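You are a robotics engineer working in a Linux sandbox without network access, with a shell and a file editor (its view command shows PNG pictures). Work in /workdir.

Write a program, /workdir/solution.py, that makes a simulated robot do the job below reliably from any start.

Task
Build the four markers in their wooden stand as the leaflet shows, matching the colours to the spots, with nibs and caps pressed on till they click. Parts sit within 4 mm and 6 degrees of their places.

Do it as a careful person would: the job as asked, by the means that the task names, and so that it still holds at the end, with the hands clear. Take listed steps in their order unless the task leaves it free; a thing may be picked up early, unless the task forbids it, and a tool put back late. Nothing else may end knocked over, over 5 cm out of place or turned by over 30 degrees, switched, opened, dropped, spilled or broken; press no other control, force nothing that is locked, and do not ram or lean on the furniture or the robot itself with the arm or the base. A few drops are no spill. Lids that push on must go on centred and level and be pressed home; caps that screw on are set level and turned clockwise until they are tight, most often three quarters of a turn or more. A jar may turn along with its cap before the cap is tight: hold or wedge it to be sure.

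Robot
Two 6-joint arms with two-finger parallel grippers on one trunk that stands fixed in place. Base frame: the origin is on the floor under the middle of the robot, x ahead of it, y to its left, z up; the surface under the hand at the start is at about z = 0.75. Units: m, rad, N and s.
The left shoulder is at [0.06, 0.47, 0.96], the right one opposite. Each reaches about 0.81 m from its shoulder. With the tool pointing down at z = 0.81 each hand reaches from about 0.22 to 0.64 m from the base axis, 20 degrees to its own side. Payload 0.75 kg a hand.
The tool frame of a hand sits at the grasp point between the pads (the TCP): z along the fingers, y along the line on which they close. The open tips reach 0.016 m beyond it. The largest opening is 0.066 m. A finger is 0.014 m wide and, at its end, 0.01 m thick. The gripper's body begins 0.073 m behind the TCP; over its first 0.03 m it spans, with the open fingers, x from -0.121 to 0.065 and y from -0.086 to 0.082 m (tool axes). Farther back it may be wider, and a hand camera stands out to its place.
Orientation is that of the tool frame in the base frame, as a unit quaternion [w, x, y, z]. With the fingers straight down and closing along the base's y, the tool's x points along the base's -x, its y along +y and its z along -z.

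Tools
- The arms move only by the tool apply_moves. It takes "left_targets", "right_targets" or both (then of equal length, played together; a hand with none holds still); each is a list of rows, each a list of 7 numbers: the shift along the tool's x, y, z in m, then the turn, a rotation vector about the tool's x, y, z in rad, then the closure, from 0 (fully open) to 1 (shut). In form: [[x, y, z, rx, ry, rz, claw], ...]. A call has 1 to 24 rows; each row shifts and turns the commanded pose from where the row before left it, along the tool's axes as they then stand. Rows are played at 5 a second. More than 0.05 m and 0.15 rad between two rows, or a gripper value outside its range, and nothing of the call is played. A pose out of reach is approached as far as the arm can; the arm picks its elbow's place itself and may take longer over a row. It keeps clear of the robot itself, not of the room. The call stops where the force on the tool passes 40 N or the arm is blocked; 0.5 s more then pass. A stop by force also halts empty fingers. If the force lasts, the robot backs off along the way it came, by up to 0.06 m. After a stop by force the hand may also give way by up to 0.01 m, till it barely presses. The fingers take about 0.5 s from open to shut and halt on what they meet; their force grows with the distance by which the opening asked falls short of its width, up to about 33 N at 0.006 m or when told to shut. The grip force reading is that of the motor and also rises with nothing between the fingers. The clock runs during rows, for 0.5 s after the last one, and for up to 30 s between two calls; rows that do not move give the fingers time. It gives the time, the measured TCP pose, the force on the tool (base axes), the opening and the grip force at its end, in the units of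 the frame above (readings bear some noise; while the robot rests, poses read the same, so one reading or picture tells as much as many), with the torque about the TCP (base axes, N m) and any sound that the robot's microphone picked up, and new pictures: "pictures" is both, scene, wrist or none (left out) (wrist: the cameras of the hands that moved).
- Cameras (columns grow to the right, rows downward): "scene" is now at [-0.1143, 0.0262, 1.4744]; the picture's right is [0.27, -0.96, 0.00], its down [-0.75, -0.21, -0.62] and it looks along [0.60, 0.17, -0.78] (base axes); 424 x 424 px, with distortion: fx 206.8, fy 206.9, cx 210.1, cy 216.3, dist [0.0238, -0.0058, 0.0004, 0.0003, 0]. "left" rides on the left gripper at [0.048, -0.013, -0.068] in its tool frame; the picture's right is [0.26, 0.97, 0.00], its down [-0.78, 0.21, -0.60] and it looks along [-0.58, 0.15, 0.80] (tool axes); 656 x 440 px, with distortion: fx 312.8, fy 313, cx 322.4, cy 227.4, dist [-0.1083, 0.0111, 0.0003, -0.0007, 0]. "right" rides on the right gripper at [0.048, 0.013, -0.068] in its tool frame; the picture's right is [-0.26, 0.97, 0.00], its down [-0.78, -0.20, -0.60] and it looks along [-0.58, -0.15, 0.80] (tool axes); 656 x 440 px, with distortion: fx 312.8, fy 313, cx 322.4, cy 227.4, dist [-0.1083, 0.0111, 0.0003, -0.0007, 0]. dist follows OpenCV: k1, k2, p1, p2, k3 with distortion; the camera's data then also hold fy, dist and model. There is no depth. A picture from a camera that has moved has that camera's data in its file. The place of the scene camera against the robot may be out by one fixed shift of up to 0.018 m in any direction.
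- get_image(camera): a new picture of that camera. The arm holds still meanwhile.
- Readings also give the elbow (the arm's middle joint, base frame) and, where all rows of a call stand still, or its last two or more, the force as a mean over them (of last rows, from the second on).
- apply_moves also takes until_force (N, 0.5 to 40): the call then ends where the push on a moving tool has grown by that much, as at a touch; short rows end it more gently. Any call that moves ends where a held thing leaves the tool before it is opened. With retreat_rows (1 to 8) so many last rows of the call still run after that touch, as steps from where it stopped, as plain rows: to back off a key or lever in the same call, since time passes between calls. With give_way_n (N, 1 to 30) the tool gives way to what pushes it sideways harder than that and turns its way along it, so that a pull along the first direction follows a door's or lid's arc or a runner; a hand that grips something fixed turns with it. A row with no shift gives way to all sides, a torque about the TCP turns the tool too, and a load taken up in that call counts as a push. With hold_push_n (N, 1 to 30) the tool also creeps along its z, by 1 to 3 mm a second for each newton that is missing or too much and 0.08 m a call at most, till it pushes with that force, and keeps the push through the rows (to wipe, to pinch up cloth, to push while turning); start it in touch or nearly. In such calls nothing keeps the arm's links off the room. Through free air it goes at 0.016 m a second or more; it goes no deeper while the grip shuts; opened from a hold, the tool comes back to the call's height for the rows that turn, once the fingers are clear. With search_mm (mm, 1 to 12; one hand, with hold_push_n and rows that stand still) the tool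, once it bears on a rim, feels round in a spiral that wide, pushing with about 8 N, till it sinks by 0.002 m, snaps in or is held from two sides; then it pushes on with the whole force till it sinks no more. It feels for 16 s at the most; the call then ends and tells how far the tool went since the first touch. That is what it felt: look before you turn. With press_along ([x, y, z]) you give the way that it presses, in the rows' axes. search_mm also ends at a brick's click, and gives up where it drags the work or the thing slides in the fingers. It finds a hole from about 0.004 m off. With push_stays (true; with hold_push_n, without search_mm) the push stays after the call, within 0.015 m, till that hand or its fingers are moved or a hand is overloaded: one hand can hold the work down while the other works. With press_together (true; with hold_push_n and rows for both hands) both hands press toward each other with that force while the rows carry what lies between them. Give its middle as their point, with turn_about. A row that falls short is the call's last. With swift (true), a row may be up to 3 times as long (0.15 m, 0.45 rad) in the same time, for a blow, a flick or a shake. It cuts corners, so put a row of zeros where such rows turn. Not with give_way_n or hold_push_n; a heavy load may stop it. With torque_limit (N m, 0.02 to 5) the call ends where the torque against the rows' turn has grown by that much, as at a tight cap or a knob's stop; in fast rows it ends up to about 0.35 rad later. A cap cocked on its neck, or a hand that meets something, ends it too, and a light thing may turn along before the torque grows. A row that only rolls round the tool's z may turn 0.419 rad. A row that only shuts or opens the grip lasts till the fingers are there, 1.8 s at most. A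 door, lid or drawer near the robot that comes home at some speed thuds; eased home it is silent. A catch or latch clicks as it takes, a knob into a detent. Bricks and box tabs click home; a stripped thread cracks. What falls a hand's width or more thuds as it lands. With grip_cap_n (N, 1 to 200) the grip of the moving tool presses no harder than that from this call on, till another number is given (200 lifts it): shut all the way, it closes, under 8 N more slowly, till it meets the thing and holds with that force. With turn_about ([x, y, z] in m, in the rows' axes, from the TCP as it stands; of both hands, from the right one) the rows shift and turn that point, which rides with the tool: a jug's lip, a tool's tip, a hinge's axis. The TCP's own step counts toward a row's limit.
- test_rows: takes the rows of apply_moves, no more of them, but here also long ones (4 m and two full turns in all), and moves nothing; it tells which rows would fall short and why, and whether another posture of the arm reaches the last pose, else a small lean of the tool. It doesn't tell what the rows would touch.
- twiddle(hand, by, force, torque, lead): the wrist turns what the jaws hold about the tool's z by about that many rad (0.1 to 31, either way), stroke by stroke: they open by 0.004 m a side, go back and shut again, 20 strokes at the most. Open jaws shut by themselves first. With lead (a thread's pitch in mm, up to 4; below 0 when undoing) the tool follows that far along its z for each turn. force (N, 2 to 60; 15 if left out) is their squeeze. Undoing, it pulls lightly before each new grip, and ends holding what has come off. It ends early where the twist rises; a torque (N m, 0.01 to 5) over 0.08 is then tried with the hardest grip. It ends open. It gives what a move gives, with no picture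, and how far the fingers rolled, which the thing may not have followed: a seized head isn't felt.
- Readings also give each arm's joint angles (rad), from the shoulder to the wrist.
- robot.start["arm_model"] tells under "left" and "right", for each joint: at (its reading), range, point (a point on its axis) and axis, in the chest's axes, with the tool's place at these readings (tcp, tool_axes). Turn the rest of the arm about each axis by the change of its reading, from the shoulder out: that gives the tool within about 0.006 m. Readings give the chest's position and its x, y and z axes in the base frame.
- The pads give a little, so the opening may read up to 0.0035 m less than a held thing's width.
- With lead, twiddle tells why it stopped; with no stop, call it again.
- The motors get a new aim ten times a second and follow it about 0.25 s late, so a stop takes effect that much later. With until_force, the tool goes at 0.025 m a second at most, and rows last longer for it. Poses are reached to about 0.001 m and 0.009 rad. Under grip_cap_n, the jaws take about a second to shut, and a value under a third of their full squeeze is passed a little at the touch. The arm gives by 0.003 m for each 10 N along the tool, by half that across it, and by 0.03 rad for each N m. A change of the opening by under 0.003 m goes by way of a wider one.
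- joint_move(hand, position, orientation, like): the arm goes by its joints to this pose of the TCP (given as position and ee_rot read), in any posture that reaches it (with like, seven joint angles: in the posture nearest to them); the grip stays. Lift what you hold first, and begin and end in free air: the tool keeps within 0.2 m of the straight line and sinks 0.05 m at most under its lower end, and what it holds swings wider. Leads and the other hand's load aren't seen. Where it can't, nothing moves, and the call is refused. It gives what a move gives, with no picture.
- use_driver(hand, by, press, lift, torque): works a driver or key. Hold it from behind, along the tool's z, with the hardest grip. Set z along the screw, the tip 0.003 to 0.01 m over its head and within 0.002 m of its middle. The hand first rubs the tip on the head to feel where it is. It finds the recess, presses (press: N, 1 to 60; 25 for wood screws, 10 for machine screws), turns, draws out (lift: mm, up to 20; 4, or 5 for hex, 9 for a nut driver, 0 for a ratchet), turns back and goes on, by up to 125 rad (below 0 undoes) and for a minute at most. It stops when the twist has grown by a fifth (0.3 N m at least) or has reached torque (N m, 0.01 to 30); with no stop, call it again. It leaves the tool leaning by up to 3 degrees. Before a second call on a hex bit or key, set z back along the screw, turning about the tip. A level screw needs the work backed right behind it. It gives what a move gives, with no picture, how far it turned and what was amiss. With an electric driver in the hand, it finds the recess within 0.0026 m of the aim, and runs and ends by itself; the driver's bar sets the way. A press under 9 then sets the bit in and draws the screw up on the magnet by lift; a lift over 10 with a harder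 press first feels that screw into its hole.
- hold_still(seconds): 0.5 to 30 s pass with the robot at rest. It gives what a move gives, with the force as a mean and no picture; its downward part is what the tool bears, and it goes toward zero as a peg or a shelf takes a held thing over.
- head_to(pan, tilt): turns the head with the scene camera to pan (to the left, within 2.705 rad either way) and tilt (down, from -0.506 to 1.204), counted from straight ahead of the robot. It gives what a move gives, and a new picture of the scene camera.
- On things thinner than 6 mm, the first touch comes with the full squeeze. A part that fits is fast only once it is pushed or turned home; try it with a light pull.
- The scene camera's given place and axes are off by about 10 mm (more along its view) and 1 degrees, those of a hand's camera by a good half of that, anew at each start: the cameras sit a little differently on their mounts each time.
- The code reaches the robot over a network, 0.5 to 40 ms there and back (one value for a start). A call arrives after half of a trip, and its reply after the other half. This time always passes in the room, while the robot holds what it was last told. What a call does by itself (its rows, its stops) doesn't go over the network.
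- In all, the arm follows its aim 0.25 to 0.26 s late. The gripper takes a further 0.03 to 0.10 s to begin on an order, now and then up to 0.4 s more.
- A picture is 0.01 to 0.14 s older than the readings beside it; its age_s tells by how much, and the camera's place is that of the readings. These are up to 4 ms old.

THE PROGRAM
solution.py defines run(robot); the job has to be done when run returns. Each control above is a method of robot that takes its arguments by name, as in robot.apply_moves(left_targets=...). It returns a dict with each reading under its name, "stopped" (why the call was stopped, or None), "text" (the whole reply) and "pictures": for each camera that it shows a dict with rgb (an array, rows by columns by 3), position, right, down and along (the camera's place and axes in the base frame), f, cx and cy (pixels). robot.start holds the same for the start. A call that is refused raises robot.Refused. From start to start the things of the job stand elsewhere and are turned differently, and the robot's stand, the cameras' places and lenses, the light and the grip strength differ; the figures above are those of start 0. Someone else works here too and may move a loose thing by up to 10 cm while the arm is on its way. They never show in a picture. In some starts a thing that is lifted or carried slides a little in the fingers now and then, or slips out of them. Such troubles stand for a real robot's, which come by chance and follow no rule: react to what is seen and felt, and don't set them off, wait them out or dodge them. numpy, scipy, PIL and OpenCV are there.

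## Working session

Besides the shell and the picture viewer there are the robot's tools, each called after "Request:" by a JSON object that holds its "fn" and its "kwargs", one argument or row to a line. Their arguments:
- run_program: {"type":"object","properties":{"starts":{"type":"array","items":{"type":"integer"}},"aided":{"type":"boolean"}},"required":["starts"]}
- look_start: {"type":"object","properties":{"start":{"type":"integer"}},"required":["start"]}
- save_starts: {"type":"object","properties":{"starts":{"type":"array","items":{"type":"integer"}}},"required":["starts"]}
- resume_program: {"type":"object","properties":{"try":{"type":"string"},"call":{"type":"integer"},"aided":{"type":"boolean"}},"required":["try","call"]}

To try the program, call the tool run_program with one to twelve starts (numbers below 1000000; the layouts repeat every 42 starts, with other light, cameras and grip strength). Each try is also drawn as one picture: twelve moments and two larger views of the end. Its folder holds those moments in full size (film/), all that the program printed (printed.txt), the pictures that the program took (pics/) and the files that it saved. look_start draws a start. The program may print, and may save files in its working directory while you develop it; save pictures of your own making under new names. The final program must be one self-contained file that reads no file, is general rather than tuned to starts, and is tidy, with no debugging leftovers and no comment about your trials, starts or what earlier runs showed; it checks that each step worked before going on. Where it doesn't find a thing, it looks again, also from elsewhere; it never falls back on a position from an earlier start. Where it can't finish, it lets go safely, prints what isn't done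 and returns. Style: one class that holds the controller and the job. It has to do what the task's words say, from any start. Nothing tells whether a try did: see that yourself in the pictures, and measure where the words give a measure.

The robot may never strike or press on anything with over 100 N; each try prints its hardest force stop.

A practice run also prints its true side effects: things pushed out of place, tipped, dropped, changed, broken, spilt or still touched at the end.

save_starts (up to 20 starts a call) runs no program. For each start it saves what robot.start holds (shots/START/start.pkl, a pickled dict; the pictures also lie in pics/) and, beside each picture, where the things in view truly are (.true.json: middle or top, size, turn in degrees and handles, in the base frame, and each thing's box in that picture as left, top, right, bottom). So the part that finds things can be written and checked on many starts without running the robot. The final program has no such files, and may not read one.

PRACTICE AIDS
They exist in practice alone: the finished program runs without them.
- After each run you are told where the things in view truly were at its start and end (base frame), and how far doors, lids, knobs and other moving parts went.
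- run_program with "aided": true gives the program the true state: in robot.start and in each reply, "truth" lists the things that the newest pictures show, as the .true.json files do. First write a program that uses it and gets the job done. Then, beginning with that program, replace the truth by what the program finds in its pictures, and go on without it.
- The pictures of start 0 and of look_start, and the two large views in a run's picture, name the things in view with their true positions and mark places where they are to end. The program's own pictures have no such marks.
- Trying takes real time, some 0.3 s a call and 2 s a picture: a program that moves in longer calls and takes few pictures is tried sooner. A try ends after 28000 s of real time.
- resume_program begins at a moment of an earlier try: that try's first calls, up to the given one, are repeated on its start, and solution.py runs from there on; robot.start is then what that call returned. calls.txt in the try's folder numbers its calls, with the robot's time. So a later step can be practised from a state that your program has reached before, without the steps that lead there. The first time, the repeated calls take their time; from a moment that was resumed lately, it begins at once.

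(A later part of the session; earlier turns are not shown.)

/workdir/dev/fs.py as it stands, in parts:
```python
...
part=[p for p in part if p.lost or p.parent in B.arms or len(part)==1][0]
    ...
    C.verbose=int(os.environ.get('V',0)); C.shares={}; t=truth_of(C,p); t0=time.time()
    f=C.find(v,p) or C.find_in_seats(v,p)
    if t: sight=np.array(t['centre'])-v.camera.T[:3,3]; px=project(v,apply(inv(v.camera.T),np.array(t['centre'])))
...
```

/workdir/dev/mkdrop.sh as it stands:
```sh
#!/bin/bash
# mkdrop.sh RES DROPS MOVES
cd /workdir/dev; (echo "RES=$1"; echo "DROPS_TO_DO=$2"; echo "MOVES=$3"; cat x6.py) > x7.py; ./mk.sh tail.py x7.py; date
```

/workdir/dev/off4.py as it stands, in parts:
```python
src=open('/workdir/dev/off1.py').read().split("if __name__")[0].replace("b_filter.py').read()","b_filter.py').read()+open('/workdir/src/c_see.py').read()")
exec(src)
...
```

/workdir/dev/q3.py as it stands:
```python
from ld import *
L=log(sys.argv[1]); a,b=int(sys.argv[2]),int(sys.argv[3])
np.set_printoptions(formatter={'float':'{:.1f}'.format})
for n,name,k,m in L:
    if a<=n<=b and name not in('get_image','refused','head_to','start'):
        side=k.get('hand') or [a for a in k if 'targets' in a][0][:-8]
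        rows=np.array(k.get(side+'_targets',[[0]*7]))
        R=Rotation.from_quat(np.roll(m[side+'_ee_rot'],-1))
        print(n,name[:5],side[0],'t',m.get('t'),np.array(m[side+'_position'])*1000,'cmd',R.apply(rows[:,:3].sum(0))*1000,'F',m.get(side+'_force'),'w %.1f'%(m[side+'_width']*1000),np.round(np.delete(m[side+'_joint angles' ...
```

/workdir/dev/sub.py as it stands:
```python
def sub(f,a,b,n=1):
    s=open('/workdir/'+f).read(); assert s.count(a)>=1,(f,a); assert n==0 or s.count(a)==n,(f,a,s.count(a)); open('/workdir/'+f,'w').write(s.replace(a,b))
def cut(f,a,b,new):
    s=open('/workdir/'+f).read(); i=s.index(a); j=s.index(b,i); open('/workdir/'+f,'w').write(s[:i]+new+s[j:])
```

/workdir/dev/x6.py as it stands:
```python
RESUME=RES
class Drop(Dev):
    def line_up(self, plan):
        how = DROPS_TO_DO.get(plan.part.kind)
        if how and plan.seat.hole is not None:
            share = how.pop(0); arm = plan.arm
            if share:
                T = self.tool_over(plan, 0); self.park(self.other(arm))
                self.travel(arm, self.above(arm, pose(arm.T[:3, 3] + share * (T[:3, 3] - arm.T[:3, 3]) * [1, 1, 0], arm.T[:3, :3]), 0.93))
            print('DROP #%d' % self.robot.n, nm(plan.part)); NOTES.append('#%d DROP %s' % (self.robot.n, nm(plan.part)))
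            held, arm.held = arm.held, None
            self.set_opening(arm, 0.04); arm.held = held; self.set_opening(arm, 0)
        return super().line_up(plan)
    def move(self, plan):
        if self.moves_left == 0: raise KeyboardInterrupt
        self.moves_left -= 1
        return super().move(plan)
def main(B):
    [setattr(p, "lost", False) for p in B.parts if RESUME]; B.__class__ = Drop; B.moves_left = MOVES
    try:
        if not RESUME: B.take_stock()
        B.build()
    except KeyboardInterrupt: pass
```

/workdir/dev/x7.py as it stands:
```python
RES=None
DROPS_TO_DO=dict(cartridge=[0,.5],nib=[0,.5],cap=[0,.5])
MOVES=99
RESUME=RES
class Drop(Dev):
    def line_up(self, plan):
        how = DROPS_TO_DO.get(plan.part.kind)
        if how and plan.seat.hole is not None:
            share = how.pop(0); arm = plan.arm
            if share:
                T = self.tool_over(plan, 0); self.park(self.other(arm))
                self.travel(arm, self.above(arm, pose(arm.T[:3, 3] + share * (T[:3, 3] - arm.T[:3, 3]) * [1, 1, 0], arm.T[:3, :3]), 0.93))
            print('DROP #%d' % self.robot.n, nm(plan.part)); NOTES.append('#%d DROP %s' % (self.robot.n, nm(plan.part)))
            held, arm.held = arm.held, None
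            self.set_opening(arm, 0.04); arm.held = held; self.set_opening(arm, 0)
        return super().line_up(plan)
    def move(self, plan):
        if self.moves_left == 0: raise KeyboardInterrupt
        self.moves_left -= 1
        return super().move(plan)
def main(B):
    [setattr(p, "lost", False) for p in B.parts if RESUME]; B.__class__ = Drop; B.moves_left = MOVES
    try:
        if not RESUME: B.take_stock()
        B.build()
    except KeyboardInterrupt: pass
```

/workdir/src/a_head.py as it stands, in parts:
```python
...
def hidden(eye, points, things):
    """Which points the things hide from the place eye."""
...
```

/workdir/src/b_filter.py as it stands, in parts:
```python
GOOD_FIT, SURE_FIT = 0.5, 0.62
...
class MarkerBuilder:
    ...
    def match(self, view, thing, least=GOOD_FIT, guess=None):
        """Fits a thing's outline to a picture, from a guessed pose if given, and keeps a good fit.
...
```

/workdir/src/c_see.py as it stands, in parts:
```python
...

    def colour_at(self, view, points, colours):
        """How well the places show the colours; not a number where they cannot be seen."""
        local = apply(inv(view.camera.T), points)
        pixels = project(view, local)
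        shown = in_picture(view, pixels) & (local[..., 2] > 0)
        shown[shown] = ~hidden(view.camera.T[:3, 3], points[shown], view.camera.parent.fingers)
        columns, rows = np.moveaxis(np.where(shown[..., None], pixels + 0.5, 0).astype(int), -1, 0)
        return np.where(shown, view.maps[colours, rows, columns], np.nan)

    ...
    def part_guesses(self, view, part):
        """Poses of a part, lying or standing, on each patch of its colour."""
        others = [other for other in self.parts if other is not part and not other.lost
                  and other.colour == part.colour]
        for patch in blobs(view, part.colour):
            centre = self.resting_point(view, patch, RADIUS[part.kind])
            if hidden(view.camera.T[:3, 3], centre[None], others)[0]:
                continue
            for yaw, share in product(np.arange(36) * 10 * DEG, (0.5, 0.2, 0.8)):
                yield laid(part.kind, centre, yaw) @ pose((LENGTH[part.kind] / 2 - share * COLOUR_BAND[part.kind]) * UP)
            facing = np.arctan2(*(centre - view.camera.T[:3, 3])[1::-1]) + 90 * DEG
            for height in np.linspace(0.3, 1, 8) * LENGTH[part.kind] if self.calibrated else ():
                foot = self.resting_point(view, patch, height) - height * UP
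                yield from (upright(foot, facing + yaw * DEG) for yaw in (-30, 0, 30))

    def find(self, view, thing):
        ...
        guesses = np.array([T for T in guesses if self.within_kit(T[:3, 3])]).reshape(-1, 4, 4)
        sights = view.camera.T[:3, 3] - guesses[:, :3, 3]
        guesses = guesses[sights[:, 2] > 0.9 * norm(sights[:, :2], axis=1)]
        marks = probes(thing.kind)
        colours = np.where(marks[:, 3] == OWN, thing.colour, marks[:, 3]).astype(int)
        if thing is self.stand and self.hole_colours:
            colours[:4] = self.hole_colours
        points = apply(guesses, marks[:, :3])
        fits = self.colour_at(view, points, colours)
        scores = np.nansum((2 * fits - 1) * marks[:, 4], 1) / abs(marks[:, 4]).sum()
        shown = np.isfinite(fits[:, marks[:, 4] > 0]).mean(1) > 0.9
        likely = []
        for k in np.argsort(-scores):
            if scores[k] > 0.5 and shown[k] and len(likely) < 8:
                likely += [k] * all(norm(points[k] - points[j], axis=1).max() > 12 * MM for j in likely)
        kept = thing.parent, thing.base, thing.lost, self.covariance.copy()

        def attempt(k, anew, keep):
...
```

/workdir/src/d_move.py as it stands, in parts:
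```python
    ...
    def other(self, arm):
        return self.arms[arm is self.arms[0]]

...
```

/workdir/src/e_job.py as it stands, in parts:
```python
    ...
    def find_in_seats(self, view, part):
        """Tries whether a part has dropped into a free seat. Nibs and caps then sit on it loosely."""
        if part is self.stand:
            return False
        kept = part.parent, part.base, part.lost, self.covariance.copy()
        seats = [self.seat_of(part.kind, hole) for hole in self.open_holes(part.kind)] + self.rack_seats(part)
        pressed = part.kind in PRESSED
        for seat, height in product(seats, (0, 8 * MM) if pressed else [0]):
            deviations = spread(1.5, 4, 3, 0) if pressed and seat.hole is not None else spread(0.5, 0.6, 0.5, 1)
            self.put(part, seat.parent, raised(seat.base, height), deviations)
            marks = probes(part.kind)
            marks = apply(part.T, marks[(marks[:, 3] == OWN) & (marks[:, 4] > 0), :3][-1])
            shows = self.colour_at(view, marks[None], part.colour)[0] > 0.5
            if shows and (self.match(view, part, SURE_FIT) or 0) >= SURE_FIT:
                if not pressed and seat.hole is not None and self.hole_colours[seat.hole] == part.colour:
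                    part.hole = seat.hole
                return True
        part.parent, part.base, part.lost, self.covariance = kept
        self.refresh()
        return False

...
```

```bash
cd /workdir/dev; sed -i 's/f=C.find(v,p) or C.find_in_seats(v,p)/f=C.find_in_seats(v,p) or C.find(v,p)/' fs.py; python - <<'E'
from sub import *
sub('src/c_see.py','''    def colour_at(self, view, points, colours):
        """How well the places show the colours; not a number where they cannot be seen."""''','''    def colour_at(self, view, points, colours, screens=()):
        """How well the places show the colours; not a number where fingers or screens hide them."""''')
sub('src/c_see.py','points[shown], view.camera.parent.fingers)','points[shown], [*view.camera.parent.fingers, *screens])')
sub('src/c_see.py','''        fits = self.colour_at(view, points, colours)
''','''        screens = [part for part in self.parts if thing not in (part, part.parent) and not part.lost]
        fits = self.colour_at(view, points, colours, screens)
''')
sub('src/c_see.py','''        others = [other for other in self.parts if other is not part and not other.lost
                  and other.colour == part.colour]
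''','')
sub('src/c_see.py','''            if hidden(view.camera.T[:3, 3], centre[None], others)[0]:
                continue
''','')
E
python fs.py 034_start310 612 nib 615 690 2>&1 | grep True| cut -c1-150 | head -20;  V=3 python fs.py 034_start310 424 nib 430 435 2>&1 | cut -c1-150 | head -40; python fs.py 034_start310 222 orcart 226 233;  python fs.py 034_start310 247 orcart 247 258;  python fs.py 032_start300 88 pubarr 88 100; python fs.py 032_start300 60 pubarr 60 74; python fs.py 031_start253 561 grcap 561 574
```

```text
622 True px[324 183] d325 a19 ('nib e[0.4 2.9 -1.8] z-17 t90', array([5.0, -8.7, -0.1]), 0.61, None) 1.0s
626 True px[297 166] d329 a38 ('nib e[-3.6 2.2 -52.0] z88 t0', array([-0.0, -0.0, 10.0]), 0.64, None) 0.9s
630 True px[335 131] d310 a15 ('nib e[0.4 3.0 -1.7] z-17 t90', array([5.0, -8.7, -0.1]), 0.69, None) 1.0s
638 True px[478 164] d364 a33 ('nib e[2.3 2.9 -3.3] z-17 t90', array([5.0, -8.6, -0.1]), 0.75, None) 1.3s
682 True px[337 131] d311 a15 ('nib e[0.5 3.0 -1.3] z-17 t90', array([5.0, -8.6, -0.1]), 0.62, None) 1.1s
686 True px[179 130] d339 a40 ('nib e[-1.0 5.9 -52.0] z88 t0', array([0.0, -0.0, 10.0]), 0.67, None) 0.8s
690 True px[478 164] d365 a33 ('nib e[3.4 2.5 -5.0] z-17 t90', array([5.0, -8.7, -0.0]), 0.72, None) 1.3s
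      match nib least 0.62 False 0.59
      match nib least inf True 0.63
      match nib least inf True 0.63
      match nib least inf True 0.7
      match nib least inf True 0.7
      match nib least inf True 0.73
      match nib least inf True 0.75
      match nib least inf True 0.75
      match nib least inf True 0.63
      match nib least 0.62 True 0.75
434 True px[309 158] d271 a16 ('nib e[0.1 5.9 4.7] z20 t0', array([0.0, 0.0, 10.0]), 0.75, None) 1.2s
229 True px[307 156] d265 a16 ('orcart e[0.1 3.7 0.1] z5 t0', array([-0.0, 0.0, 10.0]), 0.89, 'rack') 0.1s
233 True px[315 181] d235 a44 ('orcart e[0.4 3.7 0.1] z5 t0', array([0.0, -0.0, 10.0]), 0.88, 'rack') 0.1s
254 True px[309 162] d271 a21 ('orcart e[0.0 3.6 -0.0] z0 t0', array([-0.0, 0.0, 10.0]), 0.7, None) 0.4s
258 True px[315 175] d239 a43 ('orcart e[0.4 5.0 -0.0] z0 t0', array([-0.0, -0.0, 10.0]), 0.88, None) 0.6s
96 True px[339 158] d309 a16 ('pubarr e[-0.5 -0.2 3.3] z-23 t75', array([9.6, -1.2, 2.5]), 0.84, None) 0.6s
100 True px[304 191] d295 a45 ('pubarr e[14.9 2.8 -12.5] z-23 t75', array([9.3, -1.5, 3.4]), 0.71, None) 0.7s
67 True px[414 159] d336 a24 ('pubarr e[7.9 3.8 -14.5] z-32 t90', array([9.8, 0.8, 1.9]), 0.72, None) 0.5s
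71 True px[296 173] d291 a42 ('pubarr e[0.8 0.4 -0.9] z-32 t90', array([9.9, 1.3, 0.3]), 0.65, None) 0.5s
74 True px[315 190] d289 a29 ('pubarr e[-1.6 -1.4 2.2] z-32 t90', array([9.9, 1.3, -0.0]), 0.73, None) 0.6s
570 True px[312 157] d286 a15 ('grcap e[3.2 0.0 0.1] z20 t0', array([0.0, -0.0, 10.0]), 0.87, 'rack') 0.1s
574 True px[329 176] d253 a42 ('grcap e[3.2 0.1 0.1] z20 t0', array([0.0, -0.0, 10.0]), 0.83, 'rack') 0.0s
```

```bash
cd /workdir/dev; python - <<'E'
from sub import *
sub('src/e_job.py','''            if shows and (self.match(view, part, SURE_FIT) or 0) >= SURE_FIT:''','''            least = GOOD_FIT if seat.hole is None else SURE_FIT
            if shows and (self.match(view, part, least) or 0) >= least:''')
E
export OMP_NUM_THREADS=1 OPENBLAS_NUM_THREADS=1; (N=9 nohup python rs.py 021_start43 021_start51 021_start6 022_start128 022_start132 023_start141 023_start164 023_start165 023_start174 029_start243 029_start253 029_start261 029_start266 032_start300 034_start310 > /tmp/r1.txt 2>&1 &); ./mkdrop.sh "('029_start261',452)" "dict(nib=[.5],cap=[0,.3,.5,.5,.7])" 99
```

```text
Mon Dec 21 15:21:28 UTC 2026
```

Request:
{"fn": "resume_program", "kwargs": {
  "try": "029_start261",
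  "call": 452,
  "aided": true
}}

```text
start 261: the program ran to its end; ended at 1194 s after 412 calls; force stops 0; side effects: none; picture: runs/035_start261/film.png
truly, at the start (base frame, m): marker stand middle [0.394, 0.144, 0.768], turned 28.0 degrees; orange marker barrel middle [0.362, 0.375, 0.775], turned -90.0 degrees; orange ink cartridge middle [0.42, -0.055, 0.802], turned -90.0 degrees; purple marker barrel middle [0.362, 0.475, 0.775], turned -90.0 degrees; purple ink cartridge middle [0.42, -0.155, 0.802], turned -90.0 degrees; green marker barrel middle [0.356, 0.33, 0.775], turned -93.0 degrees; green ink cartridge middle [0.42, -0.005, 0.802], turned -90.0 degrees; blue marker barrel middle [0.357, 0.416, 0.775], turned -94.0 degrees; blue ink cartridge middle [0.42, -0.105, 0.802], turned -90.0 degrees; marker nib middle [0.36, -0.005, 0.797], turned -90.0 degrees; orange round cap middle [0.3, -0.155, 0.789], turned -90.0 degrees; marker nib middle [0.36, -0.055, 0.797], turned -90.0 degrees; purple round cap middle [0.3, -0.105, 0.789], turned -90.0 degrees; marker nib middle [0.36, -0.105, 0.797], turned -90.0 degrees; green round cap middle [0.3, -0.055, 0.789], turned -90.0 degrees; marker nib middle [0.36, -0.155, 0.797], turned -90.0 degrees
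truly, at the end (base frame, m): marker stand middle [0.399, 0.154, 0.768], turned 27.0 degrees; orange marker barrel middle [0.323, 0.124, 0.802], turned -154.0 degrees; purple marker barrel middle [0.372, 0.149, 0.802], turned -153.0 degrees; green marker barrel middle [0.42, 0.173, 0.802], turned -153.0 degrees; blue marker barrel middle [0.469, 0.197, 0.802], turned -154.0 degrees; marker nib middle [0.469, 0.197, 0.865], turned 148.0 degrees; orange round cap middle [0.323, 0.124, 0.883], turned -68.0 degrees; marker nib middle [0.323, 0.124, 0.865], turned -168.0 degrees; purple round cap middle [0.372, 0.149, 0.883], turned -148.0 degrees; marker nib middle [0.372, 0.149, 0.865], turned 176.0 degrees; green round cap middle [0.492, 0.053, 0.76], turned -124.0 degrees; marker nib middle [0.42, 0.173, 0.865], turned -175.0 degrees; blue round cap middle [0.469, 0.197, 0.883], turned 19.0 degrees; marker leaflet middle [0.631, 0.274, 0.883], turned -87.0 degrees; thumb nut middle [0.355, -0.28, 0.757], turned -90.0 degrees; thumb nut middle [0.29, -0.28, 0.757], turned -90.0 degrees
SUMMARY ['#467 DROP nib', '#469 the nib slipped out', '#490 the fingers did not close on the nib', '#559 DROP blcap', '#561 the blue cap slipped out', '#590 DROP pucap', '#592 the purple cap slipped out', '#621 DROP pucap', '#623 the purple cap slipped out', '#647 DROP grcap', '#649 the green cap slipped out', '#681 DROP orcap', '#683 the orange cap slipped out']
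t=1194 calls=864 cpu=106
```

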